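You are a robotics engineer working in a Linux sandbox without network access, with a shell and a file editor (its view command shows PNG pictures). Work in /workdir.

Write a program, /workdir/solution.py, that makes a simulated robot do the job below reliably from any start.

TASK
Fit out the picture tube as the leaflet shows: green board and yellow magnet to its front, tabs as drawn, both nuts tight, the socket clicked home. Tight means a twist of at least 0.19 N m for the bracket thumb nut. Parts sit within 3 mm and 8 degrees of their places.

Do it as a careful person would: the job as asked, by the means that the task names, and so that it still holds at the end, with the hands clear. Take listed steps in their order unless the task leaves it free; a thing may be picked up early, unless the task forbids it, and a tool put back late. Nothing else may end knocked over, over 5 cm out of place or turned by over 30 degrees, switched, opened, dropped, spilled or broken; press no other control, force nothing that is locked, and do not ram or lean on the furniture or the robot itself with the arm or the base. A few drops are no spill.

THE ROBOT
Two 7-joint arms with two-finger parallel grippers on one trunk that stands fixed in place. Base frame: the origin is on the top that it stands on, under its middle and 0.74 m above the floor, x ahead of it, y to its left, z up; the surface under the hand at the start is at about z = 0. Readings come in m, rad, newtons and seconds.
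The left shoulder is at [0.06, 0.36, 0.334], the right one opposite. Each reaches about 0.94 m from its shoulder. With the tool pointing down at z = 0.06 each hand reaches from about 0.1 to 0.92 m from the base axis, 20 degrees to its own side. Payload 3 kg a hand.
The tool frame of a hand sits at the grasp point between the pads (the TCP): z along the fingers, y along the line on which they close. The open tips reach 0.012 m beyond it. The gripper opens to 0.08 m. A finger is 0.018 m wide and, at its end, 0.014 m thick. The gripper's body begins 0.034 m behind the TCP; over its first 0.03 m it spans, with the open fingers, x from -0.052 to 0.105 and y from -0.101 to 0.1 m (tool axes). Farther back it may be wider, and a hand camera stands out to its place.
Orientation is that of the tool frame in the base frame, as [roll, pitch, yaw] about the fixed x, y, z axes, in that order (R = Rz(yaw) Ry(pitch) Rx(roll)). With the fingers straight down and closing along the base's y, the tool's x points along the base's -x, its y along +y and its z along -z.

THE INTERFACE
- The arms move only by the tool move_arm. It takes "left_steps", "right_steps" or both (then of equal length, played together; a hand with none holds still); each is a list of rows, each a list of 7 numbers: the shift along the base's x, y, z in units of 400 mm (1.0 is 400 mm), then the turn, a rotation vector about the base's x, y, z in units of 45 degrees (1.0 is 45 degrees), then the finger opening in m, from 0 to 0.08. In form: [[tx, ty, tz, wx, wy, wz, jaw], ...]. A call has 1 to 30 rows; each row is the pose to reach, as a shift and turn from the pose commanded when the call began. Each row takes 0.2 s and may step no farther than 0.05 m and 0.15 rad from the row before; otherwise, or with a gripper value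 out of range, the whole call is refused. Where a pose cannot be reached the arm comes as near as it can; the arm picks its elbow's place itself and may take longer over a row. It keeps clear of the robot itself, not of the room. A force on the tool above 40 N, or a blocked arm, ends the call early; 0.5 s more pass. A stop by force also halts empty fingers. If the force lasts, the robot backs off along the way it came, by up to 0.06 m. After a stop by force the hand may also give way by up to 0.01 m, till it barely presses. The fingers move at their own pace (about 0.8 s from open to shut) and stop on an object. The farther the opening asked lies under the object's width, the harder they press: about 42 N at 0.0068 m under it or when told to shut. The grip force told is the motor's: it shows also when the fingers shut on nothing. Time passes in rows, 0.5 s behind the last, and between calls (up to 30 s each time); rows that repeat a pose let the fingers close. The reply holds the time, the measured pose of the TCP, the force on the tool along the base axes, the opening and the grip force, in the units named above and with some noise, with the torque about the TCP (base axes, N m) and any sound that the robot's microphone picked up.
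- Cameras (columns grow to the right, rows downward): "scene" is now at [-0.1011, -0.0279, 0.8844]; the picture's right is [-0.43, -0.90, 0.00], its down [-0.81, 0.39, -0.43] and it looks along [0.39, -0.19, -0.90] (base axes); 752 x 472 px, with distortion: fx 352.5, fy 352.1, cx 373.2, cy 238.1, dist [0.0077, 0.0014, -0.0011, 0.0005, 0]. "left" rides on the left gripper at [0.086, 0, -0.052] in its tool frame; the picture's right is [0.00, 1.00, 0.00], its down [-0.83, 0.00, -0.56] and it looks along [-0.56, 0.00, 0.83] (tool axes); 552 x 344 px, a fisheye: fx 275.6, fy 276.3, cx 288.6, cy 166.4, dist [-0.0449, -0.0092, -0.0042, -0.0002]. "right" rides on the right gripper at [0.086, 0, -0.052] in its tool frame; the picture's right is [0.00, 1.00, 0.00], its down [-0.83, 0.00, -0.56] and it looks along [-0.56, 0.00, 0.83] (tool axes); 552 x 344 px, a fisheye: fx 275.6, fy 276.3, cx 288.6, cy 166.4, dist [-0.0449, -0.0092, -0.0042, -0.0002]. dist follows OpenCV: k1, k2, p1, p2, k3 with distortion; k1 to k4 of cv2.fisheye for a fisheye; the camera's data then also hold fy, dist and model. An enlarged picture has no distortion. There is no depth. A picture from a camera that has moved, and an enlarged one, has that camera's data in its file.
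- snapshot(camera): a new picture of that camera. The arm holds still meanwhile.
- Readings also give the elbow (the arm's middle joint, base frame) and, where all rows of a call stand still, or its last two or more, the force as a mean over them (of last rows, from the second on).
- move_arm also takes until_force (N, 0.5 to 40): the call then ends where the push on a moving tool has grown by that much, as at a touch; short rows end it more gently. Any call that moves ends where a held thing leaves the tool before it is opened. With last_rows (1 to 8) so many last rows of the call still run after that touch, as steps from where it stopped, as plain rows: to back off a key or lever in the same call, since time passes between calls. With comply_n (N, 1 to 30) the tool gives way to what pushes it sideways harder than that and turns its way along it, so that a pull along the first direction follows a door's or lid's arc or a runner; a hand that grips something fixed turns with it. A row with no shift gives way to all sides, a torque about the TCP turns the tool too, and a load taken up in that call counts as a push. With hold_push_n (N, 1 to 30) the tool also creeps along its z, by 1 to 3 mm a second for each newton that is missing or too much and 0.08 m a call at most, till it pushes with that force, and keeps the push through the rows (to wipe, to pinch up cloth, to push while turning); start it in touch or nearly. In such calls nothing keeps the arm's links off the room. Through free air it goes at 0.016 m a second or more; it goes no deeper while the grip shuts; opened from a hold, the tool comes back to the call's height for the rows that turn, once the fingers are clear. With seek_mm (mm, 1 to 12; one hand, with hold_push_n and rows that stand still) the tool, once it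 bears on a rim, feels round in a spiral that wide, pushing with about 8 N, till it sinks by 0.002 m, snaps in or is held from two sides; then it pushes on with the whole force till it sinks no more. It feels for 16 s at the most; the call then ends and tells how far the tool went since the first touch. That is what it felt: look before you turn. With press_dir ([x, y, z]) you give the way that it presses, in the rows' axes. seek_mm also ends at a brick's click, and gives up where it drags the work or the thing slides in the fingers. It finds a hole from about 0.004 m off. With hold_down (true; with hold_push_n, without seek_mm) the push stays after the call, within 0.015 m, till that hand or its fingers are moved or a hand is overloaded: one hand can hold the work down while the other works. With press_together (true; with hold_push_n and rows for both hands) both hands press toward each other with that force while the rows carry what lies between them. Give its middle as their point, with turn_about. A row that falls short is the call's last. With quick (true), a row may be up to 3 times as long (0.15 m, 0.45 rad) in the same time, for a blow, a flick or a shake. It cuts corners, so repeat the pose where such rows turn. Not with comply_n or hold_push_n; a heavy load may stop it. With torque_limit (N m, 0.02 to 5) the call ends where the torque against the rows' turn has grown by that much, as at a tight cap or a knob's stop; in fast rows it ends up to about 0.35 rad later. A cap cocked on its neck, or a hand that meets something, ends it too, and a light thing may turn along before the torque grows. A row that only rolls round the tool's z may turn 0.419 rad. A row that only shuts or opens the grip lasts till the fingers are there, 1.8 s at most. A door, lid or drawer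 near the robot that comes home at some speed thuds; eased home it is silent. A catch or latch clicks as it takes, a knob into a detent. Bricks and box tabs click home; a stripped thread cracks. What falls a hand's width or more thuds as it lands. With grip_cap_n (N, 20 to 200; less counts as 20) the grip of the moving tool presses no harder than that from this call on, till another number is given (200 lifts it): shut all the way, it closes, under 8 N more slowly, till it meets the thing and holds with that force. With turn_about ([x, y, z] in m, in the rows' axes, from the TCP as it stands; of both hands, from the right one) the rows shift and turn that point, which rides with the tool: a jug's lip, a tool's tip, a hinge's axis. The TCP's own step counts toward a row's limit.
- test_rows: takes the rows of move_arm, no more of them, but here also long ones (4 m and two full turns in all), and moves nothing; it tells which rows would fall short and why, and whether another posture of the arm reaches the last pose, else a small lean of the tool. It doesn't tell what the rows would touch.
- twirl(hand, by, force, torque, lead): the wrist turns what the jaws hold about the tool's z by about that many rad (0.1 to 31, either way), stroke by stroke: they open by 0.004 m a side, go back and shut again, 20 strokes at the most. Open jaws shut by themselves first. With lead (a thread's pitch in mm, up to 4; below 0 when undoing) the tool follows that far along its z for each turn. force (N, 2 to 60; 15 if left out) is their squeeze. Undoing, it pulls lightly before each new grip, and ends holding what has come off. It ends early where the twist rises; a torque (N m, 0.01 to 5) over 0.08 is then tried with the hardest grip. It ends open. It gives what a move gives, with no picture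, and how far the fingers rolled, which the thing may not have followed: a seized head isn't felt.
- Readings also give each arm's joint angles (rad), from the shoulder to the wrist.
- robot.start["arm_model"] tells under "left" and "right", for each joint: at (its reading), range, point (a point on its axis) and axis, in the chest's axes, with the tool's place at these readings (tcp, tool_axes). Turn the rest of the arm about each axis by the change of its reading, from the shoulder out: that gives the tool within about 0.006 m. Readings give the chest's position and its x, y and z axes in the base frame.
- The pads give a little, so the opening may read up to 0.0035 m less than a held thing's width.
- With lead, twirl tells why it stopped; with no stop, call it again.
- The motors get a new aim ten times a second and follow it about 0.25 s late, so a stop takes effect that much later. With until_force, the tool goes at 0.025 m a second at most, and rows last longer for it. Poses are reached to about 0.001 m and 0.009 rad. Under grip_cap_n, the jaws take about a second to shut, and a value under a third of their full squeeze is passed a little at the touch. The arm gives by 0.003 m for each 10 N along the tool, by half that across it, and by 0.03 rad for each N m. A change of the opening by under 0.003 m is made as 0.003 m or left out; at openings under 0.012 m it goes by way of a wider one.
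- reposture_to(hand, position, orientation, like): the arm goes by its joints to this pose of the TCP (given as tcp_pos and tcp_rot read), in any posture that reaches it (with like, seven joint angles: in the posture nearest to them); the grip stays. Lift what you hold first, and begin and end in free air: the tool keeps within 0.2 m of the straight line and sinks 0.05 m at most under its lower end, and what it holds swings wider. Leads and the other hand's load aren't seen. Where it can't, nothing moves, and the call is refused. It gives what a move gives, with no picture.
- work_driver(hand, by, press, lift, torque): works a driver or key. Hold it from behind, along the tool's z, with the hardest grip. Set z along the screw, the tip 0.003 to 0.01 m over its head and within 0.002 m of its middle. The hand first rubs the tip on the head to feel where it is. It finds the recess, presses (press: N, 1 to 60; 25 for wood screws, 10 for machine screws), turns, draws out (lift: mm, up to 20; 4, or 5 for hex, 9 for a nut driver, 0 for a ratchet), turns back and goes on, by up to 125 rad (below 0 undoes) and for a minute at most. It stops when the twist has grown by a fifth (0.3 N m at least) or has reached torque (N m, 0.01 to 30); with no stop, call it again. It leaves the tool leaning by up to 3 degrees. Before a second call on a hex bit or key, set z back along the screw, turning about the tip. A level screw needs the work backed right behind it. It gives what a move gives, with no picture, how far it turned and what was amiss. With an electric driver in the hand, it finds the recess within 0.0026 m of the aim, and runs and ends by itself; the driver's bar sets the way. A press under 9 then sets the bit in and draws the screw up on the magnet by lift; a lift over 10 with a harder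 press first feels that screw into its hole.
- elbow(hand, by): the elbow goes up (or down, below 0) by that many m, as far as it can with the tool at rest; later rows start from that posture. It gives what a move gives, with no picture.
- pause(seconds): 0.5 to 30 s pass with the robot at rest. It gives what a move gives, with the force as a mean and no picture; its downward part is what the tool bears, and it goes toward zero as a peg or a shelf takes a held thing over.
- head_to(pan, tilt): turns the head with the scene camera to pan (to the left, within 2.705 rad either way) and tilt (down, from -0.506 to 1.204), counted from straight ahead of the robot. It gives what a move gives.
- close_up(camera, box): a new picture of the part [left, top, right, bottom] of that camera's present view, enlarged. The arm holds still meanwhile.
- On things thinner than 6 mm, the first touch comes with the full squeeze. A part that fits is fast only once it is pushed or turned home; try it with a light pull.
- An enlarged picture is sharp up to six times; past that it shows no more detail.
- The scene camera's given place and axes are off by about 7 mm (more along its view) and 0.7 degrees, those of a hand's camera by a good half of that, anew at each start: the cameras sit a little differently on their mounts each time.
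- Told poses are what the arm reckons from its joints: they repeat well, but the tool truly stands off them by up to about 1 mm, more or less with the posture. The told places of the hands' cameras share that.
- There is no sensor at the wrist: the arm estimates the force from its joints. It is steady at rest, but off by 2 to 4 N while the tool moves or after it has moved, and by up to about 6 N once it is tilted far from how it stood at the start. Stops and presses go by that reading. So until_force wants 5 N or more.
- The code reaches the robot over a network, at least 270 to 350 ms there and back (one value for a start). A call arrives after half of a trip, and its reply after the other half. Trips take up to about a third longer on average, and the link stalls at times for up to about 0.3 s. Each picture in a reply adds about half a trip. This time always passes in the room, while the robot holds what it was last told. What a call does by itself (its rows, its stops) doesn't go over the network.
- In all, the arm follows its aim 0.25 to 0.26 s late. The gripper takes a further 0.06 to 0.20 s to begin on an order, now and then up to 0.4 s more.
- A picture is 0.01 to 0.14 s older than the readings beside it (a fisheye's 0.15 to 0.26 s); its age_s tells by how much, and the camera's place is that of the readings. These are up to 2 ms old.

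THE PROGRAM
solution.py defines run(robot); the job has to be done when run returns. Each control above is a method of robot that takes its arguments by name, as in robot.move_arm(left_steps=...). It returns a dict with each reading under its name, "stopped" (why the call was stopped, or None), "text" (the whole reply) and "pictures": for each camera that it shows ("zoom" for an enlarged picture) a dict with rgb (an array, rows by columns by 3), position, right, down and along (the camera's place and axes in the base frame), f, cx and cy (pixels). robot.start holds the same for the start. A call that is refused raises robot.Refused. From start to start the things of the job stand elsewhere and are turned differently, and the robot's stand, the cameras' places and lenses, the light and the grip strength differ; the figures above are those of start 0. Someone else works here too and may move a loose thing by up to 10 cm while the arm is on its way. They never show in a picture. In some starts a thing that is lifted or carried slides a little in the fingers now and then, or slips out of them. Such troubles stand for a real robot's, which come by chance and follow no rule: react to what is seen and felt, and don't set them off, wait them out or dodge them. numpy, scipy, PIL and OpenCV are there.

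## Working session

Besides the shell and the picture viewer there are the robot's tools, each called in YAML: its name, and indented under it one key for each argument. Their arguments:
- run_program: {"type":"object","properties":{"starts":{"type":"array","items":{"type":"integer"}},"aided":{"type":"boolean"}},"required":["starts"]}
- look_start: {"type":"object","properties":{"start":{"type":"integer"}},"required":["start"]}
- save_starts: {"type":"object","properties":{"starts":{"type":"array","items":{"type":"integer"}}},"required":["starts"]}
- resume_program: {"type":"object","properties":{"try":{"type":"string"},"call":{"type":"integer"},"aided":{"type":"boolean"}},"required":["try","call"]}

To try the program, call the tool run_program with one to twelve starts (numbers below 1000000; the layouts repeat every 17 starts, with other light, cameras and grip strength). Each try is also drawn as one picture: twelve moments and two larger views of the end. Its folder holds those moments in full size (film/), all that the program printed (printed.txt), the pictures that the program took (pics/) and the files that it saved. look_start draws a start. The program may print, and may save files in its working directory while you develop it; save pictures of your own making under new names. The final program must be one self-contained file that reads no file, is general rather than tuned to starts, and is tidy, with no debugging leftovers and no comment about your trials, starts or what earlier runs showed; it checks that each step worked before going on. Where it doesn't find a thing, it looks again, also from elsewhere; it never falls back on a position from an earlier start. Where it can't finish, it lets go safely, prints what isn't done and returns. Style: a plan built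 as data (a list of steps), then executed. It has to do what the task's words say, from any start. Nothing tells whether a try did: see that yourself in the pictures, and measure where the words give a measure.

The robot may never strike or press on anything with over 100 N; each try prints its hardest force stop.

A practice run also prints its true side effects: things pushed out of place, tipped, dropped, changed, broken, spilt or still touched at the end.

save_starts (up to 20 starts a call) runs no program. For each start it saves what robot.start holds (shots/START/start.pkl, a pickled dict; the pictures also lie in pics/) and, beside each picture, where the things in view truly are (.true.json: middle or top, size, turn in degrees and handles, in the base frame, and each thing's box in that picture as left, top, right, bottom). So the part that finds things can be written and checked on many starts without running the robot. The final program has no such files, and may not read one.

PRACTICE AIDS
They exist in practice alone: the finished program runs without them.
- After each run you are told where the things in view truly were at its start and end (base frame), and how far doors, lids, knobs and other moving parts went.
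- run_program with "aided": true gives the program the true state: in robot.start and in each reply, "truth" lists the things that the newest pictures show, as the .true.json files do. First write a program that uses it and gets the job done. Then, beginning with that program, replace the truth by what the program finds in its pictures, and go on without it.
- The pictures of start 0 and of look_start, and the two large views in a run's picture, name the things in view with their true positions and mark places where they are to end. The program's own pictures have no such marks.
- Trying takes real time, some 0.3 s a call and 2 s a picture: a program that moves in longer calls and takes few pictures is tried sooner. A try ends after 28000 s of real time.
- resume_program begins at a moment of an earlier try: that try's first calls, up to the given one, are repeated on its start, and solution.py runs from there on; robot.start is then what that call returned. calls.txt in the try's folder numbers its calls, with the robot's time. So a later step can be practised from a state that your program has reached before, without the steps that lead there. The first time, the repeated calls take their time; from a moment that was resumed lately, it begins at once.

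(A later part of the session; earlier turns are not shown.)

```bash
cd /workdir; cat src/a_head.py src/b_kin.py src/c_arm.py src/d_parts.py
```

```text
"""Fit out the picture tube as its leaflet shows, working with the right arm and its hand camera.

Lengths are in metres and angles in radians, in the robot's base frame. The job is the list PLAN at the end.
"""
from dataclasses import dataclass, replace
from itertools import chain, islice, product

import cv2
import numpy as np
from scipy import ndimage
from scipy.spatial.transform import Rotation

MM = 0.001
DEG = np.pi / 180
UP, STILL = np.array([0.0, 0.0, 1.0]), np.zeros(3)


class Failed(Exception):
    """A step did not work."""


class NoWay(Failed):
    """The arm has no free way to a pose."""


class Bumped(Failed):
    """The arm met something."""


def wrap(angle, period=2 * np.pi):
    return (angle + period / 2) % period - period / 2


def heading(azimuth):
    return np.array([np.cos(azimuth), np.sin(azimuth), 0.0])


def azimuth_of(vector):
    return np.arctan2(vector[1], vector[0])


def pose(position=(0, 0, 0), turn=(0, 0, 0)):
    """A 4x4 pose from a position and a rotation vector."""
    T = np.eye(4)
    T[:3, :3] = Rotation.from_rotvec(turn).as_matrix()
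    T[:3, 3] = position
    return T


def level(position, azimuth=0.0):
    return pose(position, (0, 0, azimuth))


def shifted(T, shift):
    return pose(shift) @ T


def apply(T, points):
    return points @ T[:3, :3].T + T[:3, 3]


def turn_between(A, B):
    """The rotation vector, in base axes, that takes the axes of A to those of B."""
    return Rotation.from_matrix(B[:3, :3] @ A[:3, :3].T).as_rotvec()


def tool_pose(position, azimuth, lean=0.0):
    """Fingers down with the camera toward `azimuth`; `lean` tips the wrist away from the camera."""
    T = pose(position)
    T[:3, 0] = heading(azimuth) * np.cos(lean) + UP * np.sin(lean)
    T[:3, 2] = heading(azimuth) * np.sin(lean) - UP * np.cos(lean)
    T[:3, 1] = np.cross(T[:3, 2], T[:3, 0])
    return T


# ---------------------------------------------------------------- the arm's shape

UPPER_ARM, FOREARM, ELBOW_OFFSET, WRIST_OFFSET, WRIST_TO_TCP = 0.316, 0.384, 0.0825, 0.088, 0.207
LINKS = [(0, 0, 0), (0, 0, -1), (0, UPPER_ARM, 1), (ELBOW_OFFSET, 0, 1), (-ELBOW_OFFSET, FOREARM, -1),
         (0, 0, 1), (WRIST_OFFSET, 0, 1)]                   # offset, length and twist in quarter turns
BALLS = np.array([                                          # link, centre in that link's frame, radius
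    (0, 0, 0, -.16, .058), (0, 0, -.01, -.11, .06), (0, 0, -.04, -.06, .058), (0, 0, -.03, 0, .056),
    (0, 0, -.075, 0, .056), (1, 0, 0, .03, .056), (1, 0, 0, .075, .056), (1, 0, -.06, .04, .058),
    (1, 0, -.11, .01, .06), (1, 0, -.16, 0, .058), (2, 0, 0, -.1, .06), (2, .02, .02, -.055, .055),
    (2, .0825, .02, 0, .055), (2, .0825, .058, 0, .054), (3, 0, 0, .02, .055), (3, 0, 0, .058, .054),
    (3, -.06, .055, .02, .055), (3, -.0825, .1, 0, .06), (4, 0, 0, -.23, .06), (4, 0, .03, -.18, .05),
    (4, 0, .07, -.13, .035), (4, 0, .085, -.08, .035), (4, 0, .08, 0, .052), (4, 0, .03, 0, .052),
    (5, 0, 0, .005, .05), (5, .045, 0, 0, .048), (5, .088, .035, 0, .047), (5, .088, -.01, 0, .047),
    (6, 0, 0, .075, .046)])
BALL_LINK, BALL_RADIUS = BALLS[:, 0].astype(int), BALLS[:, 4]
PALM = 0.034                                                # from the TCP back to the gripper's body
SELF_GAP = 0.022                                            # what the arm itself keeps from the robot's body
PAD_MIDDLE = 0.003                                          # from the TCP on to the middle of the pads


def box_points(xs, ys, zs, step):
    """Points on the surface of a box."""
    axes = [np.linspace(a, b, max(2, int(np.ceil(abs(b - a) / step)) + 1)) for a, b in (xs, ys, zs)]
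    grid = np.stack(np.meshgrid(*axes, indexing="ij"), -1)
    outer = np.ones(grid.shape[:3], bool)
    outer[1:-1, 1:-1, 1:-1] = False
    return grid[outer]


HAND_BOXES = np.array([[(-.032, .032), (-.102, .102), (-.058, -PALM)], [(-.032, .032), (-.102, .102), (-.115, -.07)],
                       [(-.052, -.036), (-.016, .016), (-.11, -.044)], [(.074, .108), (-.015, .015), (-.08, -.044)],
                       [(.035, .085), (-.007, .007), (-.12, -.085)]])
HAND_BODY = np.vstack([box_points(*box, step) for box, step in zip(HAND_BOXES, (.0125, .025, .016, .016, .02))])
HAND_BALLS = np.array([(x, y * side, z, radius) for side in (1, -1) for x, y, z, radius in   # as the robot reckons it
                       [(-15, 10, -45, 47), (2, 78, -49, 39), (0, 78, -101, 40), (94, 10, -58, 23)]]) * MM
FINGER = np.vstack([box_points((-.009, .009), (0, .014), (-.006, .011), .009),
                    box_points((-.0105, .0105), (.008, .027), (-.03, -.02), .011)])


def hand_points(jaw, load=None):
    """Points on the hand, and on what it holds, in the tool frame."""
    finger = FINGER + (0, jaw / 2, 0)
    return np.vstack([HAND_BODY, finger, finger * (1, -1, 1)] + ([] if load is None else [load]))


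def from_hand(tools, points):
    """For each tool pose, the distances of some points from the gripper's body."""
    local = ((points - tools[:, None, :3, 3]) @ tools[:, :3, :3])[:, :, None]
    outside = np.maximum(HAND_BOXES[:, :, 0] - local, local - HAND_BOXES[:, :, 1])
    return np.linalg.norm(np.maximum(outside, 0), axis=-1).min(2)


class Kinematics:
    """Joint readings to poses and back, for one arm."""

    def __init__(self, start, hand):
        model = start["arm_model"][hand]
        side = 1 if hand == "right" else -1
        self.shoulder = np.array(model["point"][0]) + start["chest position"]
        self.low, self.high = np.array(model["range"]).T
        self.sign = np.array([side, 1, side, -1, side, -1, side])
        self.zero = np.array([0, 0, 0, 0, 0, np.pi, 0])
        self.mount, self.flange = pose(self.shoulder), level((0, 0, WRIST_TO_TCP), np.pi)
        self.joints = [pose((offset, 0, 0), (twist * np.pi / 2, 0, 0)) for offset, _, twist in LINKS]

    def frames(self, joints):
        """The seven link frames and the tool frame, for each row of joint readings."""
        angles = np.atleast_2d(joints) * self.sign + self.zero
        T, out = self.mount, []
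        for (_, length, _), joint, angle in zip(LINKS, self.joints, angles.T):
            spin = np.tile(np.eye(4), (len(angle), 1, 1))
            spin[:, 0, 0] = spin[:, 1, 1] = np.cos(angle)
            spin[:, 1, 0], spin[:, 0, 1], spin[:, 2, 3] = np.sin(angle), -np.sin(angle), length
            T = T @ joint @ spin
            out.append(T)
        return np.stack(out + [T @ self.flange], 1)

    def tool(self, joints):
        return self.frames(joints)[0, 7]

    def margin(self, joints):
        return np.minimum(joints - self.low, self.high - joints).min(-1)

    def postures(self, T):
        """Postures within the joints' ranges that put the tool at T: closest together where the range runs out."""
        def dot(a, b):
            return (a * b).sum(-1)

        def mix(angle, a, b):
            return np.cos(angle)[:, None] * a + np.sin(angle)[:, None] * b

        upper, fore = np.hypot(UPPER_ARM, ELBOW_OFFSET), np.hypot(FOREARM, ELBOW_OFFSET)
        bends = np.arctan2(ELBOW_OFFSET, UPPER_ARM), np.arctan2(ELBOW_OFFSET, FOREARM)
        t7 = np.arange(self.low[6], self.high[6], 0.008) * self.sign[6]
        x6, y6 = mix(t7, -T[:3, 0], T[:3, 1]), -T[:3, 2]
        reach = T[:3, 3] + WRIST_TO_TCP * y6 - WRIST_OFFSET * x6 - self.shoulder
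        d = np.sqrt(dot(reach, reach))
        out = []
        with np.errstate(invalid="ignore"):
            t4 = np.arccos((upper ** 2 + fore ** 2 - d ** 2) / (2 * upper * fore)) - np.pi - sum(bends)
            cone = np.arccos((fore ** 2 + d ** 2 - upper ** 2) / (2 * fore * d)) + bends[1]
            a, b = dot(x6, reach) / d, dot(y6, reach) / d
            for branch in (1, -1):
                t6 = (np.arctan2(a, b) + branch * np.arccos(np.cos(cone) / np.hypot(a, b)) + 1) % (2 * np.pi) - 1
                z5, x5 = mix(t6, y6, x6), mix(t6, x6, -y6)
                x4 = dot(reach, z5)[:, None] * z5 - reach
                x4 /= np.sqrt(dot(x4, x4))[:, None]
                t5 = np.arctan2(-dot(x4, np.cross(z5, x5)), dot(x4, x5))
                x3, z3 = mix(t4, x4, -z5), mix(t4, z5, x4)
                for flip in (1, -1):
                    t1, t2 = np.arctan2(flip * z3[:, 1], flip * z3[:, 0]), flip * np.arccos(z3[:, 2])
                    ahead = np.c_[np.cos(t1), np.sin(t1), 0 * t1]
                    t3 = np.arctan2(dot(x3, np.cross(UP, ahead)), dot(x3, mix(t2, ahead, -UP)))
                    out.append((np.c_[t1, t2, t3, t4, t5, t6, t7] - self.zero) * self.sign)
            out = np.vstack(out)
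            out = out[self.margin(out) > 0.01]
        way = np.cumsum(abs(np.diff(out, axis=0, prepend=9)).max(1) / np.clip(self.margin(out), 0.03, 0.2))
        return out[np.diff(way.astype(int), prepend=-1) > 0]


# ---------------------------------------------------------------- the room

def past_corner(a, b):
    """The distance from a corner's solid, given those from its two faces; below 0 inside."""
    return np.where((a > 0) & (b > 0), np.hypot(a, b), np.maximum(a, b))


class Pillar:
    """An upright cylinder that stands on the bench."""

    def __init__(self, centre, radius, top):
        self.centre, self.radius, self.top = np.array(centre[:2], float), radius, top

    def distance(self, p):
        aside = np.hypot(p[..., 0] - self.centre[0], p[..., 1] - self.centre[1]) - self.radius
        return past_corner(aside, p[..., 2] - self.top)

    def corners(self):
        """Points round its top and, where it is slender, also farther down."""
        drops = (0, .015, .03) if self.top > 8 * self.radius else (0,)
        return np.array([heading(k * np.pi / 3) * self.radius + (*self.centre, self.top - drop)
                         for k in range(6) for drop in drops])


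class Block:
    """A level box that stands on the bench."""

    def __init__(self, centre, azimuth, half, top):
        self.centre, self.half, self.top = np.array(centre[:2], float), half, top
        self.cos, self.sin, self.radius = np.cos(azimuth), np.sin(azimuth), np.hypot(*half)

    def distance(self, p):
        dx, dy, z = p[..., 0] - self.centre[0], p[..., 1] - self.centre[1], p[..., 2]
        x, y = dx * self.cos + dy * self.sin, dy * self.cos - dx * self.sin
        return past_corner(past_corner(abs(x) - self.half[0], abs(y) - self.half[1]), z - self.top)

    def corners(self):
        return np.array([(*self.centre + (x * self.cos - y * self.sin, x * self.sin + y * self.cos), self.top)
                         for x, y in np.multiply(self.half, list(product((-1, 1), repeat=2)))])


def nearest(obstacles, points, radii=0.0, within=0.06):
    """For each row of points, the least gap to the obstacles, up to `within`."""
    gap = np.full(len(points), within)
    flat, reach = points.reshape(-1, 3), within + np.max(radii)
    low, high = flat.min(0) - reach, flat.max(0) + reach
    for o in obstacles:
        if o.top > low[2] and np.all(o.centre + o.radius > low[:2]) and np.all(o.centre - o.radius < high[:2]):
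            gap = np.minimum(gap, (o.distance(points) - radii).min(1))
    return gap


class Space:
    """Gaps between the right arm and the room or the robot, and paths that keep them."""

    def __init__(self, kin):
        self.kin, self.random = kin, np.random.default_rng(1)
        foot = kin.shoulder[:2]
        self.body = [Pillar(foot + .005, .058, .14), Pillar(foot + (-.064, .006), .062, .14),
                     Block(foot + (-.062, .004), 0, (.045, .066), .02),
                     Block(foot * (1, -1) + (.1, 0), 0, (.35, .12), 1.1),
                     Pillar((0, 0), .032, .02), Block((-.04, 0), 0, (.076, .01), .088), Pillar((-.02, 0), .03, 1.1)]
        self.room, self.corners = [], np.empty((0, 3))

    def furnish(self, room):
        self.room, self.corners = room, np.vstack([o.corners() for o in room])

    def hand_gaps(self, tools, hand):
        """For each tool pose, the hand's least gaps to the room and to the robot's fixed body, and its height."""
        points, balls = (p @ tools[:, :3, :3].transpose(0, 2, 1) + tools[:, None, :3, 3] for p in (hand, HAND_BALLS[:, :3]))
        near = np.all((self.corners > points.min((0, 1)) - .02) & (self.corners < points.max((0, 1)) + .02), 1)
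        room = np.min([nearest(self.room, points), from_hand(tools, self.corners[near]).min(1, initial=1),
                       points[:, :len(HAND_BODY), 2].min(1) + .003], 0)
        own = np.minimum(nearest(self.body, points) + .001, nearest(self.body, balls, HAND_BALLS[:, 3]))
        return room, own, points[..., 2].min(1)

    def arm_gaps(self, joints):
        """For each posture, the links' least gaps to the room and to the robot."""
        F = self.kin.frames(joints)
        balls = (F[:, BALL_LINK, :3, :3] @ BALLS[:, 1:4, None])[..., 0] + F[:, BALL_LINK][..., :3, 3]
        moving, outer, inner = BALL_LINK >= 2, BALL_LINK >= 4, BALL_LINK <= 1
        room = np.minimum(nearest(self.room, balls[:, moving], BALL_RADIUS[moving]),
                          (balls[:, moving, 2] - BALL_RADIUS[moving]).min(1))
        apart = np.linalg.norm(balls[:, outer, None] - balls[:, None, inner], axis=-1)
        own = np.minimum(nearest(self.body, balls[:, moving], BALL_RADIUS[moving]),
                         (apart - BALL_RADIUS[outer, None] - BALL_RADIUS[inner]).min((1, 2)))
        near = inner | (BALL_LINK == 4)
        return room, np.minimum(own, (from_hand(F[:, 7], balls[:, near]) - BALL_RADIUS[near]).min(1))

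    def gaps(self, joints, hand):
        """Least gaps to the room and to the robot, and the height of the hand's lowest point."""
        room, own, height = self.hand_gaps(self.kin.frames(joints)[:, 7], hand)
        return (*np.minimum((room, own), self.arm_gaps(joints)), height)

    def path(self, start, goal, hand, back=-1.0):
        """Postures from start to goal with free straight joint moves between them, or None.

        On the way the tool keeps pointing down, and stays ahead of x = `back`.
        """
        ends = np.array(self.gaps([start, goal], hand)).min(1)
        floor = np.array([0, SELF_GAP, 0])
        need = np.minimum((.018, .033, .045), ends - 0.2 * abs(ends - floor) - 0.5 * MM)
        tools = self.kin.frames([start, goal])[:, 7]
        lean, back = min(np.cos(55 * DEG), -tools[:, 2, 2].max() - 0.02), min(back, tools[:, 0, 3].min() - .02)

        def free(a, b):
            q = np.linspace(a, b, int(abs(b - a).max() / 0.035) + 2)[1:]
            for some in (q[::-5], q):
                tools = self.kin.frames(some)[:, 7]
                if -tools[:, 2, 2].max() < lean or tools[:, 0, 3].min() < back:
                    return False
                if np.any(np.array(self.gaps(some, hand)).min(1) < need):
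                    return False
            return True

        if free(start, goal):
            return [start, goal]
        trees = [[(start, None)], [(goal, None)]]
        for k in range(900):
            aim = self.sample(start, goal, k)
            reached = []
< truncated lines 317-394 >
...rce"]))
        self.stopped = reply["stopped"]
        return reply

    def play(self, rows, **options):
        """Run rows of (shift, turn, opening), given from the present pose."""
        self.jaw = rows[-1][2]
        return self.note(self.robot.move_arm(right_steps=steps_of(rows), **options))

    def allows(self, T, jaw):
        """Whether the robot lets the hand come to the pose T; it is asked only where that is close to its body."""
        if self.space.hand_gaps(T[None], hand_points(jaw))[1][0] > SELF_GAP + .008:
            return True
        rows = [((T - self.T)[:3, 3], turn_between(self.T, T), jaw)]
        return "no clear posture" not in self.robot.test_rows(right_steps=steps_of(rows))["text"]

    def glide(self, goal, step=0.03, **options):
        """Move the tool in a straight line to the pose `goal`."""
        shift, turn = goal[:3, 3] - self.T[:3, 3], turn_between(self.T, goal)
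        n = int(np.clip(np.ceil(max(np.linalg.norm(shift) / step, np.linalg.norm(turn) / 0.12)), 1, 30))
        return self.play([(shift * t, turn * t, self.jaw) for t in np.arange(1, n + 1) / n], **options)

    def lower(self, goal, step=.003, **options):
        """Move the tool straight down to the pose `goal`, making good any offset sideways in the first row."""
        shift, turn = goal[:3, 3] - self.T[:3, 3], turn_between(self.T, goal)
        n = int(np.clip(np.ceil(abs(shift[2]) / step), 1, 30))
        return self.play([(shift * (1, 1, t), turn, self.jaw) for t in np.arange(1, n + 1) / n], **options)

    def nudge(self, shift, **options):
        return self.glide(shifted(self.T, shift), **options)

    def set_jaw(self, opening, **options):
        return self.play([(STILL, STILL, opening)] * 2, **options)

    def yield_for(self, opening):
        """Set the fingers, and tell the shift that would undo the change in the push from the side."""
        before = self.force
        self.play([(STILL, STILL, opening)] * 3)
        return (self.force - before) * SPRING * (1, 1, 0)

    def shut(self, openings):
        """Shut the fingers on a part, to the first of `openings` at which they come to a steady hold."""
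        for k, opening in enumerate(openings):
            if k:
                self.set_jaw(self.width + .008)
            self.play([(STILL, STILL, opening)] * (4 if opening else 2))
            if not self.stopped and self.squeeze > 2.5:
                return

    def hop(self, joints, splits=4):
        """One move by the joints. Where it is refused, as close to the body, it is made in halves or by rows."""
        T = self.kin.tool(joints)
        try:
            self.note(self.robot.reposture_to(hand="right", position=T[:3, 3].tolist(), like=joints.tolist(),
                                              orientation=Rotation.from_matrix(T[:3, :3]).as_euler("xyz").tolist()))
        except self.robot.Refused:
            if abs(self.joints - joints).max() < 0.25:
                self.glide(T, step=.015)
                if self.stopped or np.allclose(self.T, T, atol=.02):
                    return
            if not splits or abs(self.joints - joints).max() < 0.25:
                raise
            self.hop((self.joints + joints) / 2, splits - 1)
            if not self.stopped:
                self.hop(joints, splits - 1)

    def hops(self, a, b):
        """Cut a straight joint move into hops on which the tool keeps near a straight line."""
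        way = self.kin.frames(np.linspace(a, b, 9))[:, 7, :3, 3]
        bow = np.linalg.norm(way - np.linspace(way[0], way[-1], 9), axis=1).max()
        if bow < 0.08 and min(way[0, 2], way[-1, 2]) - way[:, 2].min() < 0.02 and abs(b - a)[:6].max() < 1.7:
            return [b]
        return self.hops(a, (a + b) / 2) + self.hops((a + b) / 2, b)

    def travel(self, goal):
        """Go to the posture `goal` through free air; after a touch, go back and give that way up."""
        for _ in range(5):
            path = self.space.path(self.joints, goal, hand_points(max(self.jaw, self.width), self.load),
                                   -1.0 if self.load is None else OVER_BENCH)
            if path is None:
                break
            try:
                for q in [q for a, b in zip(path, path[1:]) for q in self.hops(a, b)]:
                    before = self.joints
                    self.hop(q)
                    if self.stopped:
                        why = self.stopped
                        self.hop(before)
                        raise Bumped(why)
                    if abs(self.joints - q).max() > 0.3:
                        break
                else:
                    return
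            except self.robot.Refused:
                continue
        raise NoWay("no free way for the arm")

    def ratings(self, poses, hand, least=0.0):
        """For each of `poses`, its postures and two scores for each; nothing if the hand alone scores under `least`.

        The first score is the least room that is left to the joints' ends and the robot, the second to the things around.
        """
        room, own, _ = self.space.hand_gaps(np.array(poses), hand)
        own = np.interp(own.min() - SELF_GAP, (-.06, -.004, .002, .022), (-0.62, 0, 0.025, 0.25))     # doubtful near 0
        limit, layers = min(0.2, (room.min() - .001) * 25, own), []
        for T in poses:
            q = self.kin.postures(T) if limit > least else []
            if not len(q):
                return []
            room, own = self.space.arm_gaps(q)
            layers.append((q, np.minimum((own - SELF_GAP) * 11, self.kin.margin(q)), np.minimum((room - .006) * 7, limit)))
        return layers

    def course(self, poses, hand, near=None, keep=3):
        """The easiest postures at the first of `poses` from which the others follow smoothly: [(score, joints)].

        On the way the arm shifts its elbow for the sake of its joints and the robot, but not for the things around.
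        """
        layers = self.ratings(poses, hand)
        if not layers:
            return []
        q, inner, outer = layers[-1]
        for before, own, room in layers[-2::-1]:
            close, next_one = abs(before[:, None] - q).max(-1) < 0.5, joint_distance(before[:, None], q).argmin(1)
            q, inner, outer = before, np.minimum(own, np.where(close, inner, -1).max(1)), np.minimum(room, outer[next_one])
        score = np.minimum(inner, outer)
        q, score = q[score > 0], score[score > 0]
        score = score + 0.1 * self.kin.margin(q)
        if near is not None:
            score = np.minimum(score, (EASY + score) / 2) - 0.02 * joint_distance(q, near)
        found = []
        for k in np.argsort(-score):
            if len(found) < keep and all(joint_distance(q[k], other) > 1 for _, other in found):
                found.append((score[k], q[k]))
        return found

    def reach(self, poses, onward=None):
        """Go to the first of `poses`, in a posture from which the others can follow and that suits the pose `onward`."""
        hand = hand_points(max(self.jaw, self.width))
        nears = [] if onward is None else self.course([onward], hand)
        found = [(score + min(more, EASY), joints) for more, near in nears or [(0, self.joints)]
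                 for score, joints in self.course(poses, hand, near)]
        for _, joints in sorted(found, key=lambda f: -f[0])[:4]:
            try:
                return self.travel(joints)
            except NoWay:
                continue
        raise NoWay("the arm can't get there")

# ---------------------------------------------------------------- the things

def circle(radius, height, facing=0, centre=(0, 0)):
    """Edge points round a level circle, each as (place, direction, way it faces): up, out (1) or in (-1)."""
    angles = np.linspace(0, 2 * np.pi, max(6, int(2 * np.pi * radius / (1.5 * MM))), endpoint=False)
    out = np.c_[np.cos(angles), np.sin(angles), 0 * angles]
    return np.stack([out * radius + (*centre, height), np.cross(UP, out), facing * out + (0 if facing else UP)], 1)


def oblong(back, front, half, height, facing=0, step=MM, sides=4):
    """Edge points round a level oblong; with three sides, the back is left out."""
    corners, edges = np.array([(back, -half, height), (front, -half, height), (front, half, height), (back, half, height)]), []
    for a, b in zip(corners[:sides], np.roll(corners, -1, 0)):
        length = np.linalg.norm(b - a)
        along = (b - a) / length
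        edges += [(a + along * s, along, np.cross(along, UP) if facing else UP)
                  for s in np.arange(step, length - step / 2, step)]
    return np.array(edges)


def ring(radius, height, lip=.0116):
    """The edges of a ring whose bore is chamfered to fit the tube's neck."""
    return [circle(radius, height), circle(lip, height), circle(.0105, height - MM),
            circle(radius, 0, 1), circle(.0105, MM, -1)]


# Colours are ranges of log(red / green) and log(blue / green), counted from those of the bench.
BENCH = ((-.09, .085), (-.075, .055))
GREY = ((.07, .28), (0, .27))
BEIGE = ((.12, .27), (-.03, .11))
BRASS = ((.07, .46), (-.8, .26))
RUST = ((.45, 1.1), (-.35, .08))
BROWN = ((.22, 1.3), (-.9, .18))
SCARLET = ((.45, 2.5), (-.2, .35))
AZURE = ((-.8, .15), (.35, 1.3))
PALE = (GREY, BEIGE, BRASS)


@dataclass(frozen=True)
class Nose:
    """A tab, board or magnet that stands out along a part's x; `tint` is the way its colour differs from the bench."""
    reach: float
    half: float
    bottom: float
    top: float
    tint: tuple


@dataclass(frozen=True, eq=False)
class Part:
    """A part's frame sits in the middle of its underside, with x along its nose or length."""
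    name: str
    radius: float                   # half the width at which it is gripped
    height: float
    rims: list                      # its edges, without those of the nose
    face: float                     # a radius at which its top shows its colour
    colour: tuple
    nose: Nose = None
    foot: float = 0.0               # radius at the underside, where that is wider
    grip_height: float = 0.0        # least height of the pads' middle over the underside
    symmetry: int = 0               # how many turns look alike; 0 where any does
    lies_at: tuple = (0.0,)         # heights at which its underside may lie
    free: float = np.pi             # how far the closing line may turn from square to the nose
    squeezes: tuple = (0.0,)        # the openings to ask for when gripping it; a soft part has to stay round

    def opening(self):
        return 2 * self.radius + .016

    def edges(self):
        n = self.nose
        return np.vstack(self.rims + [oblong(self.radius, n.reach, n.half, z, z < n.top, sides=3)
                                      for z in ((n.top, n.bottom) if n else ())])

    def outline(self):
        """Points on the part, in its own frame."""
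        if self is BRACKET:
            return box_points((-.078, .078), (-.019, .019), (0, self.height), .02)
        rim = np.array([heading(a) for a in np.arange(12) * np.pi / 6])
        points = [rim * max(self.radius, self.foot), rim * self.radius + UP * self.height]
        if self.nose:
            n = self.nose
            points.append(box_points((self.radius, n.reach), (-n.half, n.half), (0, n.top), 1))
        return np.vstack(points)

    def obstacles(self, T):
        top = T[2, 3] + self.height
        if self is BRACKET:
            return [Block(T[:3, 3], azimuth_of(T[:3, 0]), (.078, .019), top)]
        found = [Pillar(T[:3, 3], max(self.radius, self.foot), top)]
        if self.nose:
            middle = apply(T, np.array([self.nose.reach / 2, 0, 0]))
            found.append(Block(middle, azimuth_of(T[:3, 0]), (self.nose.reach / 2, self.nose.half), top))
        return found


REST_TOP, REST_HALF = .014, (.045, .022)                    # the wooden rest under the bracket
CUSHION = Part("rubber cushion ring", .021, .008, ring(.0208, .008, .01185), .0165, RUST,
               squeezes=3 * (.039, .040, .0395, .0385))
YOKE = Part("deflection yoke", .023, .032, [circle(.0231, .032), circle(.0106, .032)], .017, GREY,
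            Nose(.028, .012, .015, .029, (-1, -1)), foot=.027, grip_height=.027, symmetry=1, free=38 * DEG)
BRACKET = Part("yoke bracket", .019, .005,
               [oblong(-.078, .078, .019, .005, step=2.5 * MM), oblong(-.078, .078, .019, 0, 1, step=5 * MM),
                circle(.01125, .005), circle(.004, .005, 0, (-.066, 0)), circle(.004, .005, 0, (.066, 0))],
               .015, GREY, grip_height=.005, symmetry=2, lies_at=(REST_TOP, 0.0), free=DEG)
NUT = Part("bracket thumb nut", .013, .014, [circle(.01255, .014), circle(.01255, 0, 1)] + 4 * [circle(.00345, .014)],
           .008, BRASS, grip_height=.012)
RED = Part("red centring ring", .017, .008, ring(.017, .008), .0143, SCARLET,
           Nose(.031, .005, .0005, .0075, (1, 0)), symmetry=1, free=44 * DEG)
BLUE = replace(RED, name="blue centring ring", colour=AZURE, nose=replace(RED.nose, tint=(0, 1)))
MAGNET = Part("focus magnet", .0225, .014, ring(.0224, .0135, .01155) + [circle(.0219, .014)], .017, GREY)
TRAP = Part("ion trap", .0145, .010, ring(.0143, .010), .013, BRASS,
            Nose(.0251, .0079, .0005, .0095, (.3, -1)), symmetry=1, free=26 * DEG)
SOCKET = Part("neck socket", .013, .018, [circle(.01105, .018), circle(.0129, .0165), circle(.0129, 0, 1)]
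              + [circle(r, .018, 0, heading(k * np.pi / 4)[:2] * .0075) for k in range(8) for r in (.0008, .0016)],
              .0045, BROWN, grip_height=.016, symmetry=8)

# The tube's frame sits on the bench under the neck, with x to its front.
STAND = np.vstack([oblong(-.058, .058, .080, .008, step=3 * MM), oblong(-.058, .058, .080, 0, 1, step=6 * MM)])
STAND_FACE = oblong(-.053, .053, .072, .008, step=.01)[:, 0]
ANODE = box_points((.034, .040), (-.004, .004), (.045, .045), .003)                 # the red spot on its front
CAP = np.vstack([circle(.00985, 0), circle(.00885, 0)])
PINS = np.array([heading(k * np.pi / 4) * .00525 for k in (0, 2, 3, 4, 5, 6, 7)])
NECK_RADIUS, CAP_TOP, PIN_TOP = .010, .164, .172
POST_SPAN, POST_TOP, STUD_TOP = .066, .108, .130
THREAD_START = .120                 # where the underside of a nut comes to rest before it is turned
HOVER = .06                         # how far over a part the hand comes and goes


def tube_obstacles(T):
    """The bare tube on its stand."""
    turn, centre = azimuth_of(T[:3, 0]), T[:3, 3]
    found = [Block(centre, turn, (.058, .080), .008), Block(centre, turn, (.044, .057), .038),
             Block(centre, turn, (.034, .044), .055), Pillar(centre, .022, .068),
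             Pillar(centre, NECK_RADIUS, CAP_TOP), Pillar(centre, .006, PIN_TOP)]
    for side in (-1, 1):
        post = apply(T, np.array([0, side * POST_SPAN, 0]))
        found += [Pillar(post, .0055, POST_TOP), Pillar(post, .003, STUD_TOP)]
    return found


@dataclass(eq=False)
class Thing:
    """A part and where it was last seen."""
    part: Part
    T: np.ndarray
```

```bash
cd /workdir; cat src/e_view.py src/f_scene.py
```

```text
# ---------------------------------------------------------------- pictures

FAINT = 0.3                         # the step in tone for each pixel that counts half as an edge
GLARE = 235                         # where green is brighter than this, the colour is washed out


class View:
    """A picture with its camera; `mount` corrects the camera's told pose."""

    def __init__(self, picture, mount=np.eye(4)):
        self.rgb = picture["rgb"].astype(np.float32)
        self.focal = np.array([picture["f"], picture.get("fy", picture["f"])])
        self.centre, self.bend = np.array([picture["cx"], picture["cy"]]), picture.get("dist")
        axes = Rotation.from_matrix(np.c_[picture["right"], picture["down"], picture["along"]])
        self.told = pose(picture["position"], axes.as_rotvec())
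        self.T = self.told @ mount
        self.tone = cv2.GaussianBlur(np.sqrt(self.rgb + 4), (0, 0), 0.7)

    def project(self, points):
        """Pixels of points in the base frame."""
        p = (points - self.T[:3, 3]) @ self.T[:3, :3]
        if self.bend is None:
            return self.centre + self.focal * p[..., :2] / np.maximum(p[..., 2:], 1e-6)
        off = np.hypot(p[..., :1], p[..., 1:2]) + 1e-12
        angle = np.arctan2(off, p[..., 2:])
        bent = angle * np.polyval([*self.bend[::-1], 1], np.minimum(angle, 1.2) ** 2)
        return self.centre + self.focal * p[..., :2] * bent / off

    def inside(self, pixels, border=2):
        return np.all((pixels > border) & (pixels < np.array(self.rgb.shape[1::-1]) - 1 - border), -1)

    def scale(self, point):
        """Pixels for each metre at a point."""
        across = np.cross(point - self.T[:3, 3], self.T[:3, 1])
        return np.linalg.norm(self.project(point + MM * across / np.linalg.norm(across)) - self.project(point)) / MM

    def chroma(self, points):
        return chroma_of(sample(self.rgb, self.project(points)))

    def shows(self, points, bench, colour):
        """The share of the points that show in a colour; a pale one may also be washed out."""
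        rgb = sample(self.rgb, self.project(points))
        return (within(chroma_of(rgb) - bench, colour) | (rgb[..., 1] > GLARE) & (colour in PALE)).mean()

    def aim(self, height=0.0):
        """The point at a height that shows in the middle of the picture (of a fisheye: on its axis)."""
        ray = np.zeros(2) if self.bend is not None else (np.array(self.rgb.shape[1::-1]) / 2 - self.centre) / self.focal
        ray = self.T[:3, :3] @ np.r_[ray, 1]
        return self.T[:3, 3] + ray * (height - self.T[2, 3]) / ray[2]


def chroma_of(rgb):
    """Log ratios of red and of blue to green."""
    logs = np.log(rgb + 3)
    return logs[..., [0, 2]] - logs[..., 1:2]


def within(chroma, colour):
    return np.all((chroma > np.array(colour)[:, 0]) & (chroma < np.array(colour)[:, 1]), -1)


def sample(image, pixels):
    """The image's values at an array of pixel positions."""
    rows = np.clip(pixels, -9, 9999).astype(np.float32).reshape(len(pixels), -1, 2)
    values = cv2.remap(image, rows, None, cv2.INTER_LINEAR, borderMode=cv2.BORDER_REPLICATE)
    return values.reshape(pixels.shape[:-1] + image.shape[2:])


def plane(centre, reach, step):
    """A level square grid of points; its rows run along y and its columns along x."""
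    ticks = np.arange(-np.ceil(reach / step), np.ceil(reach / step) + 1) * step
    return np.stack(np.broadcast_arrays(ticks[None], ticks[:, None], 0), -1) + centre


def edge_peaks(view, edges, T, reach):
    """Where the picture has an edge across each edge point, within `reach` pixels.

    Gives the points that face the camera, their normals in the picture, the pixels found and a weight for each.
    """
    sight = apply(np.linalg.inv(T), view.T[:3, 3]) - edges[:, 0]
    edges = edges[(sight * edges[:, 2]).sum(1) > np.minimum(0.1 * np.linalg.norm(sight, axis=1), sight[:, 2] - MM)]
    pixels = view.project(apply(T, edges[:, 0]))
    tangent = view.project(apply(T, edges[:, 0] + 0.1 * MM * edges[:, 1])) - pixels
    tangent /= np.linalg.norm(tangent, axis=1, keepdims=True)
    normal = tangent[:, ::-1] * (1, -1)
    offsets = np.arange(-np.ceil(reach) - 1.5, np.ceil(reach) + 1.6, 0.5)
    line = pixels[:, None] + offsets[:, None] * normal[:, None]
    profile = sum(sample(view.tone, line + k * tangent[:, None]) for k in (-1, 0, 1)) / 3
    slope, offsets = np.linalg.norm(profile[:, 2:] - profile[:, :-2], axis=-1), offsets[2:-2]
    before, here, after = slope[:, :-2], slope[:, 1:-1], slope[:, 2:]
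    strength = np.where((here >= before) & (here > after), here ** 2 / (here ** 2 + FAINT ** 2), 0)
    k = np.arange(len(here)), np.argmax(strength * here ** 0.3 * np.exp(-(offsets / reach) ** 2), axis=1)
    between = np.clip((after - before)[k] / np.maximum(2 * here - before - after, 1e-6)[k], -1, 1) / 4
    return edges[:, 0], normal, pixels + (offsets[k[1]] + between)[:, None] * normal, strength[k] * view.inside(pixels)


def fit_edges(views, edges, T, slack, reach, marks=None):
    """Move a shape from T till its edges lie on those in the pictures: (pose, share of the edges that were found).

    `slack` tells how far it may be off along and about its own axes (0 holds it); six more numbers free the
    camera's mount likewise, and the views are then left corrected. The edges may at first be `reach` off.
    `marks` gives for each view a point of the shape and its pixel.
    """
    slack = np.r_[slack, np.zeros(12 - len(slack))]
    free, middle = slack > 0, edges[:, 0].mean(0)
    cameras, scales = [v.T for v in views], np.array([v.scale(apply(T, middle)) for v in views])

    def move(x):
        d = np.zeros(12)
        d[free] = x * slack[free]
        for view, camera in zip(views, cameras):
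            view.T = camera @ pose(d[6:9], d[9:])
        return T @ pose(middle + d[:3], d[3:6]) @ pose(-middle)

    def misses(x):
        at = move(x)
        return np.concatenate([((v.project(apply(at, points)) - found) * normal).sum(1)
                               for v, (points, normal, found, _) in zip(views, peaks)]
                              + [v.project(apply(at, point)) - found for v, (point, found) in zip(views, marks or [])])

    x = np.zeros(free.sum())
    for narrow in (1, 1, .6, .4, .25, .15, .15):
        at, widths = move(x), np.maximum(1.5, reach * narrow * scales)
        peaks = [edge_peaks(v, edges, at, width) for v, width in zip(views, widths)]
        counts = [len(p[3]) for p in peaks]
        strength, widths = np.concatenate([p[3] for p in peaks]), np.repeat(widths, counts)
        for _ in range(3):
            miss = misses(x)
            weights = np.full(len(miss), 4.0)
            weights[:len(widths)] = np.sqrt(strength / (widths ** 2 + (2.5 * miss[:len(widths)]) ** 2))
            J = np.array([misses(x + 1e-3 * e) - miss for e in np.eye(len(x))]) * weights / 1e-3
            x = x - np.linalg.solve(J @ J.T + np.eye(len(x)), J @ (miss * weights) + x)
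    close = np.exp(-(misses(x)[:len(widths)] / np.repeat(np.maximum(1, 0.3 * MM * scales), counts)) ** 2)
    return move(x), (strength * close).mean()


def edge_field(view, grid, step):
    """The direction of the edges on a level grid, as complex numbers of twice their angle and of size up to 1."""
    pixels = view.project(grid)
    blur = max(0.3, 0.45 * step * view.scale(grid.mean((0, 1))))
    flat = sample(cv2.GaussianBlur(view.tone, (0, 0), blur), pixels)
    slope = cv2.Sobel(flat, -1, 1, 0, scale=1 / 8) + 1j * cv2.Sobel(flat, -1, 0, 1, scale=1 / 8)
    power = (abs(slope) ** 2).sum(-1)
    faint = FAINT * min(1, step * view.scale(grid.mean((0, 1))))
    return (slope ** 2).sum(-1) / (power + 0.5 * cv2.GaussianBlur(power, (0, 0), 2) + faint ** 2) * view.inside(pixels)


def match_edges(field, edges, step, turn=0):
    """For each place on the grid of an edge field, how well the edges match there, seen from above."""
    place, along = (np.exp(1j * turn) * (edges[:, k, 0] + 1j * edges[:, k, 1]) for k in (0, 1))
    size = int(abs(place).max() / step) + 2
    kernel = np.zeros((2 * size + 1,) * 2, complex)
    np.add.at(kernel, tuple(np.rint(v / step).astype(int) + size for v in (place.imag, place.real)), -along ** 2)
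    return sum(cv2.filter2D(np.float32(f(field)), -1, np.float32(f(kernel))) for f in (np.real, np.imag)) / len(edges)


def search_edges(view, edges, centre, reach, step, turns=(0,), keep=4):
    """Level poses at the height of `centre` in which the shape's topmost edges best match the picture."""
    height = edges[:, 0, 2].max()
    edges = edges[edges[:, 0, 2] > height - 1.6 * MM]
    grid = plane(centre + UP * height, reach + np.linalg.norm(edges[:, 0, :2], axis=1).max(), step)
    field = edge_field(view, grid, step)
    best, turned = np.zeros(field.shape), np.zeros(field.shape)
    for turn in turns:
        match = match_edges(field, edges, step, turn)
        turned, best = np.where(match > best, turn, turned), np.maximum(match, best)
    near = abs(grid[..., :2] - centre[:2]).max(-1) <= reach
    rows, columns = np.nonzero((best == ndimage.maximum_filter(best, 5)) & near & (best > 0.1))
    order = np.argsort(-best[rows, columns])[:keep]
    return [level(grid[r, c] - UP * height, turned[r, c]) for r, c in zip(rows[order], columns[order])]


def find_pins(view, tube, reach):
    """The middle of the tips of the tube's pins, within `reach` of where the pose `tube` has it, or None.

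    The tips show as bright spots, unless they lie in the shade; the cap's rim below them is a second cue.
    """
    step, middle = 0.125 * MM, apply(tube, UP * PIN_TOP)
    grid = plane(middle, reach + .013, step)
    flat = cv2.GaussianBlur(sample(view.tone.mean(-1), view.project(grid)), (0, 0), 3.2)
    (yy, xy), xx = np.gradient(np.gradient(flat, axis=0)), np.gradient(np.gradient(flat, axis=1), axis=1)
    spots = np.sqrt(np.maximum(-(xx + yy) / 2 - np.hypot((xx - yy) / 2, xy), 0) / 0.05)
    match = np.mean([np.roll(np.tanh(spots), (-round(y / step), -round(x / step)), (0, 1))
                     for x, y, _ in PINS @ tube[:3, :3].T], 0)
    rim = match_edges(edge_field(view, grid + UP * (CAP_TOP - PIN_TOP), step), CAP, step)
    match = np.where(np.linalg.norm(grid - middle, axis=-1) < reach, match + 0.5 * rim, 0)
    best = np.unravel_index(match.argmax(), match.shape)
    rival = match[np.linalg.norm(grid - grid[best], axis=-1) > 1.5 * MM].max()
    return grid[best] if match[best] > max(0.6, 1.3 * rival) else None

# ---------------------------------------------------------------- reading the scene

PLAIN = 0.3                         # how plainly the colour of a nose has to show


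def bench_chroma(views):
    """The chroma of the green bench, from the greener pixels of the pictures."""
    pixels = np.concatenate([chroma_of(cv2.blur(v.rgb, (3, 3)))[::3, ::3].reshape(-1, 2) for v in views])
    return np.median(pixels[pixels[:, 0] < np.percentile(pixels[:, 0], 30)], 0) + (.015, 0)


def find_tube(views, bench):
    """The tube's pose from pictures of the bench, by its stand and the red spot on its front, or None."""
    found = []
    for view in views:
        for T in search_edges(view, STAND, view.aim(), .2, 1.5 * MM, np.arange(0, 180, 2) * DEG, keep=3):
            if view.shows(apply(T, STAND_FACE), bench, BEIGE) > 0.5:
                found.append(fit_edges([view], STAND, T, (.003, .003, .004, 0, 0, .03), .002))
    T, share = max(found, key=lambda f: f[1], default=(None, 0))
    if share < 0.45:
        return None
    ways = [level(T[:3, 3] * (1, 1, 0), azimuth_of(side * T[:3, 0])) for side in (1, -1)]
    red = [sum(v.shows(apply(T, ANODE), bench, SCARLET) for v in views) for T in ways]
    return ways[int(np.argmax(red))] if abs(red[0] - red[1]) > 0.2 else None


def turn_to_nose(views, bench, part, T):
    """T turned to where the colour and the edges of the part's nose show, and how plainly its colour does."""
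    n, turns = part.nose, np.arange(720) * 0.5 * DEG
    spin = (T[:3, :3] @ Rotation.from_rotvec(turns[:, None] * UP).as_matrix()).transpose(0, 2, 1)
    patch = box_points((part.radius + MM, n.reach - MM / 2), (MM / 2 - n.half, n.half - MM / 2), (n.top, n.top), 1.5 * MM)
    rim = np.vstack([oblong(part.radius, n.reach - bevel, n.half - bevel, n.top, sides=3) for bevel in (0, .8 * MM)])
    patch, places, along = patch @ spin + T[:3, 3], rim[:, 0] @ spin + T[:3, 3], rim[:, 1] @ spin
    tints, edges = [], []
    for view in [view for view in views if view.inside(view.project(patch)).mean() > 0.8]:
        step = max(0.25 * MM, 0.8 / view.scale(T[:3, 3]))
        steep, flat = (((sample(view.tone, view.project(places + way * step))
                         - sample(view.tone, view.project(places - way * step))) ** 2).sum(-1)
                       for way in (np.cross(along, T[:3, 2]), along))
        edges.append(((steep - flat) / (steep + flat + 4 * FAINT ** 2)).mean(1))
        tints.append(np.tanh(np.maximum((view.chroma(patch) - bench) @ n.tint, 0) / 0.2).mean(1))
    if not tints:
        return T, 0
    tint = np.mean(tints, 0)
    best = ndimage.gaussian_filter1d(tint + 0.5 * np.mean(edges, 0), 2, mode="wrap").argmax()
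    return T @ level((0, 0, 0), turns[best]), tint[best] - np.median(tint)


def fit_part(view, bench, part, starts, slack, reach):
    """The best fit of a part's edges from some poses; `slack` leaves out the turn about its own axis."""
    slack = (*slack, .08 if part.symmetry > 1 else 0)
    T, share = max((fit_edges([view], part.edges(), T, slack, reach) for T in starts), key=lambda fit: fit[1])
    if part.nose:
        T, plain = turn_to_nose([view], bench, part, T)
        share *= plain > PLAIN
    return T, share


def sightings(view, bench, part, centre, reach, keep=4):
    """Where a picture shows the part, level and within `reach` of `centre`: [(share of its edges, pose)]."""
    step = np.clip(0.9 / view.scale(centre + UP * part.height), 0.3 * MM, 1.2 * MM)
    turns = {BRACKET: np.arange(0, 180, 1.5), SOCKET: np.arange(0, 45, 5)}.get(part, np.zeros(1)) * DEG
    found = []
    for T in search_edges(view, np.vstack(part.rims), centre, reach, step * (1 + (part is BRACKET)), turns, keep):
        if view.shows(apply(T, circle(part.face, part.height)[:, 0]), bench, part.colour) < 0.5:
            continue
        T, plain = turn_to_nose([view], bench, part, T) if part.nose else (T, 1)
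        if plain > PLAIN:
            found.append(fit_part(view, bench, part, [T], (.002, .002, .001, 0, 0), 1.2 * MM)[::-1])
    return sorted(found, key=lambda f: -f[0])


def find_parts(views, bench, part):
    """Where pictures of the bench show a part: [(score, pose)], the best first."""
    seen = sorted([s for v in views for z in part.lies_at for s in sightings(v, bench, part, v.aim(z), .27, keep=10)],
                  key=lambda s: -s[0])
    found = []
    while seen:
        T = seen[0][1]
        same = [np.linalg.norm(other[:2, 3] - T[:2, 3]) < .01 for _, other in seen]
        shares, seen = [s[0] for s, alike in zip(seen, same) if alike], [s for s, alike in zip(seen, same) if not alike]
        T[2, 3] = min(part.lies_at, key=lambda z: abs(z - T[2, 3]))
        if part.nose:
            T = turn_to_nose(views, bench, part, T)[0]
        found.append((shares[0] + 0.25 * sum(shares[1:2]), T))
    return sorted(found, key=lambda f: -f[0])


class Relief:
    """Whatever stands on the bench: the room that no line of sight to bare bench has passed through."""
    STEP, LOW, HIGH = .005, np.array([0, -1.1, 0]), np.array([.76, .5, .38])
    CEILING = .28                   # nothing on the bench is higher
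    SLENDER = 1.45                  # nor higher than that many times its width

    def __init__(self, views, bench):
        xs, ys, self.zs = (np.arange(a, b, self.STEP) for a, b in zip(self.LOW, self.HIGH))
        self.floor = np.stack(np.meshgrid(xs, ys, [0], indexing="ij"), -1)[:, :, 0]
        self.centre, self.radius, self.top = (self.LOW + self.HIGH)[:2] / 2, 1, self.CEILING + .02
        bare = [(v, self.bare(v, bench)) for v in views]
        taken = ~self.clear(bare, self.floor)
        full = np.zeros(taken.shape + (int(self.CEILING / self.STEP),), bool)
        full[taken] = ~self.clear(bare, self.floor[taken][:, None] + UP * self.zs[:full.shape[2], None])
        labels, _ = ndimage.label(full)
        heights = (np.isin(labels, labels[taken, 0]) * np.arange(1, full.shape[2] + 1)).max(-1) * self.STEP
        patches, n = ndimage.label(taken)
        width = 2 * self.STEP * ndimage.maximum(ndimage.distance_transform_edt(taken), patches, np.arange(n + 1))
        self.heights, self.field = np.minimum(heights, self.SLENDER * width[patches]), None

    @staticmethod
    def bare(view, bench):
        """The pixels that show bare bench."""
        rgb = cv2.blur(view.rgb, (3, 3))
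        green = np.uint8(within(chroma_of(rgb) - bench, BENCH) & (rgb[..., 1] > 20) & (rgb[..., 1] < GLARE))
        green = cv2.morphologyEx(green, cv2.MORPH_OPEN, np.ones((5, 5)))
        _, labels, stats, _ = cv2.connectedComponentsWithStats(green, connectivity=4)
        return green * (stats[:, cv2.CC_STAT_AREA] > 600)[labels]

    @staticmethod
    def clear(bare, points):
        seen = np.zeros(points.shape[:-1], bool)
        for view, mask in bare:
            pixels = view.project(points[~seen])
            inside = view.inside(pixels)
            inside[inside] = mask[tuple(np.rint(pixels[inside]).astype(int).T[::-1])]
            seen[~seen] = inside
        return seen

    def leave_out(self, obstacles, margin):
        """Forget what is known better as these obstacles."""
        for o in obstacles:
            self.heights[o.distance(self.floor - UP) < margin] = 0
        self.field = None

    def corners(self):
        return np.empty((0, 3))

    def distance(self, p):
        if self.field is None:
            heights = ndimage.grey_opening(self.heights, 2)
            heights = np.maximum(heights, ndimage.maximum_filter(heights, 3) * (heights > 0))
            free = self.zs >= heights[..., None]
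            self.field = np.float32((ndimage.distance_transform_edt(free) - 0.5) * self.STEP)
            self.field -= np.float32(np.clip((self.zs - .08) * 0.1, 0, .012))
        index = (p - self.LOW) / self.STEP
        gap = ndimage.map_coordinates(self.field, np.moveaxis(index, -1, 0), order=1, mode="nearest")
        return np.hypot(np.maximum(gap, 0), np.maximum(self.LOW[0] - .015 - p[..., 0], 0)) + np.minimum(gap, 0)
```

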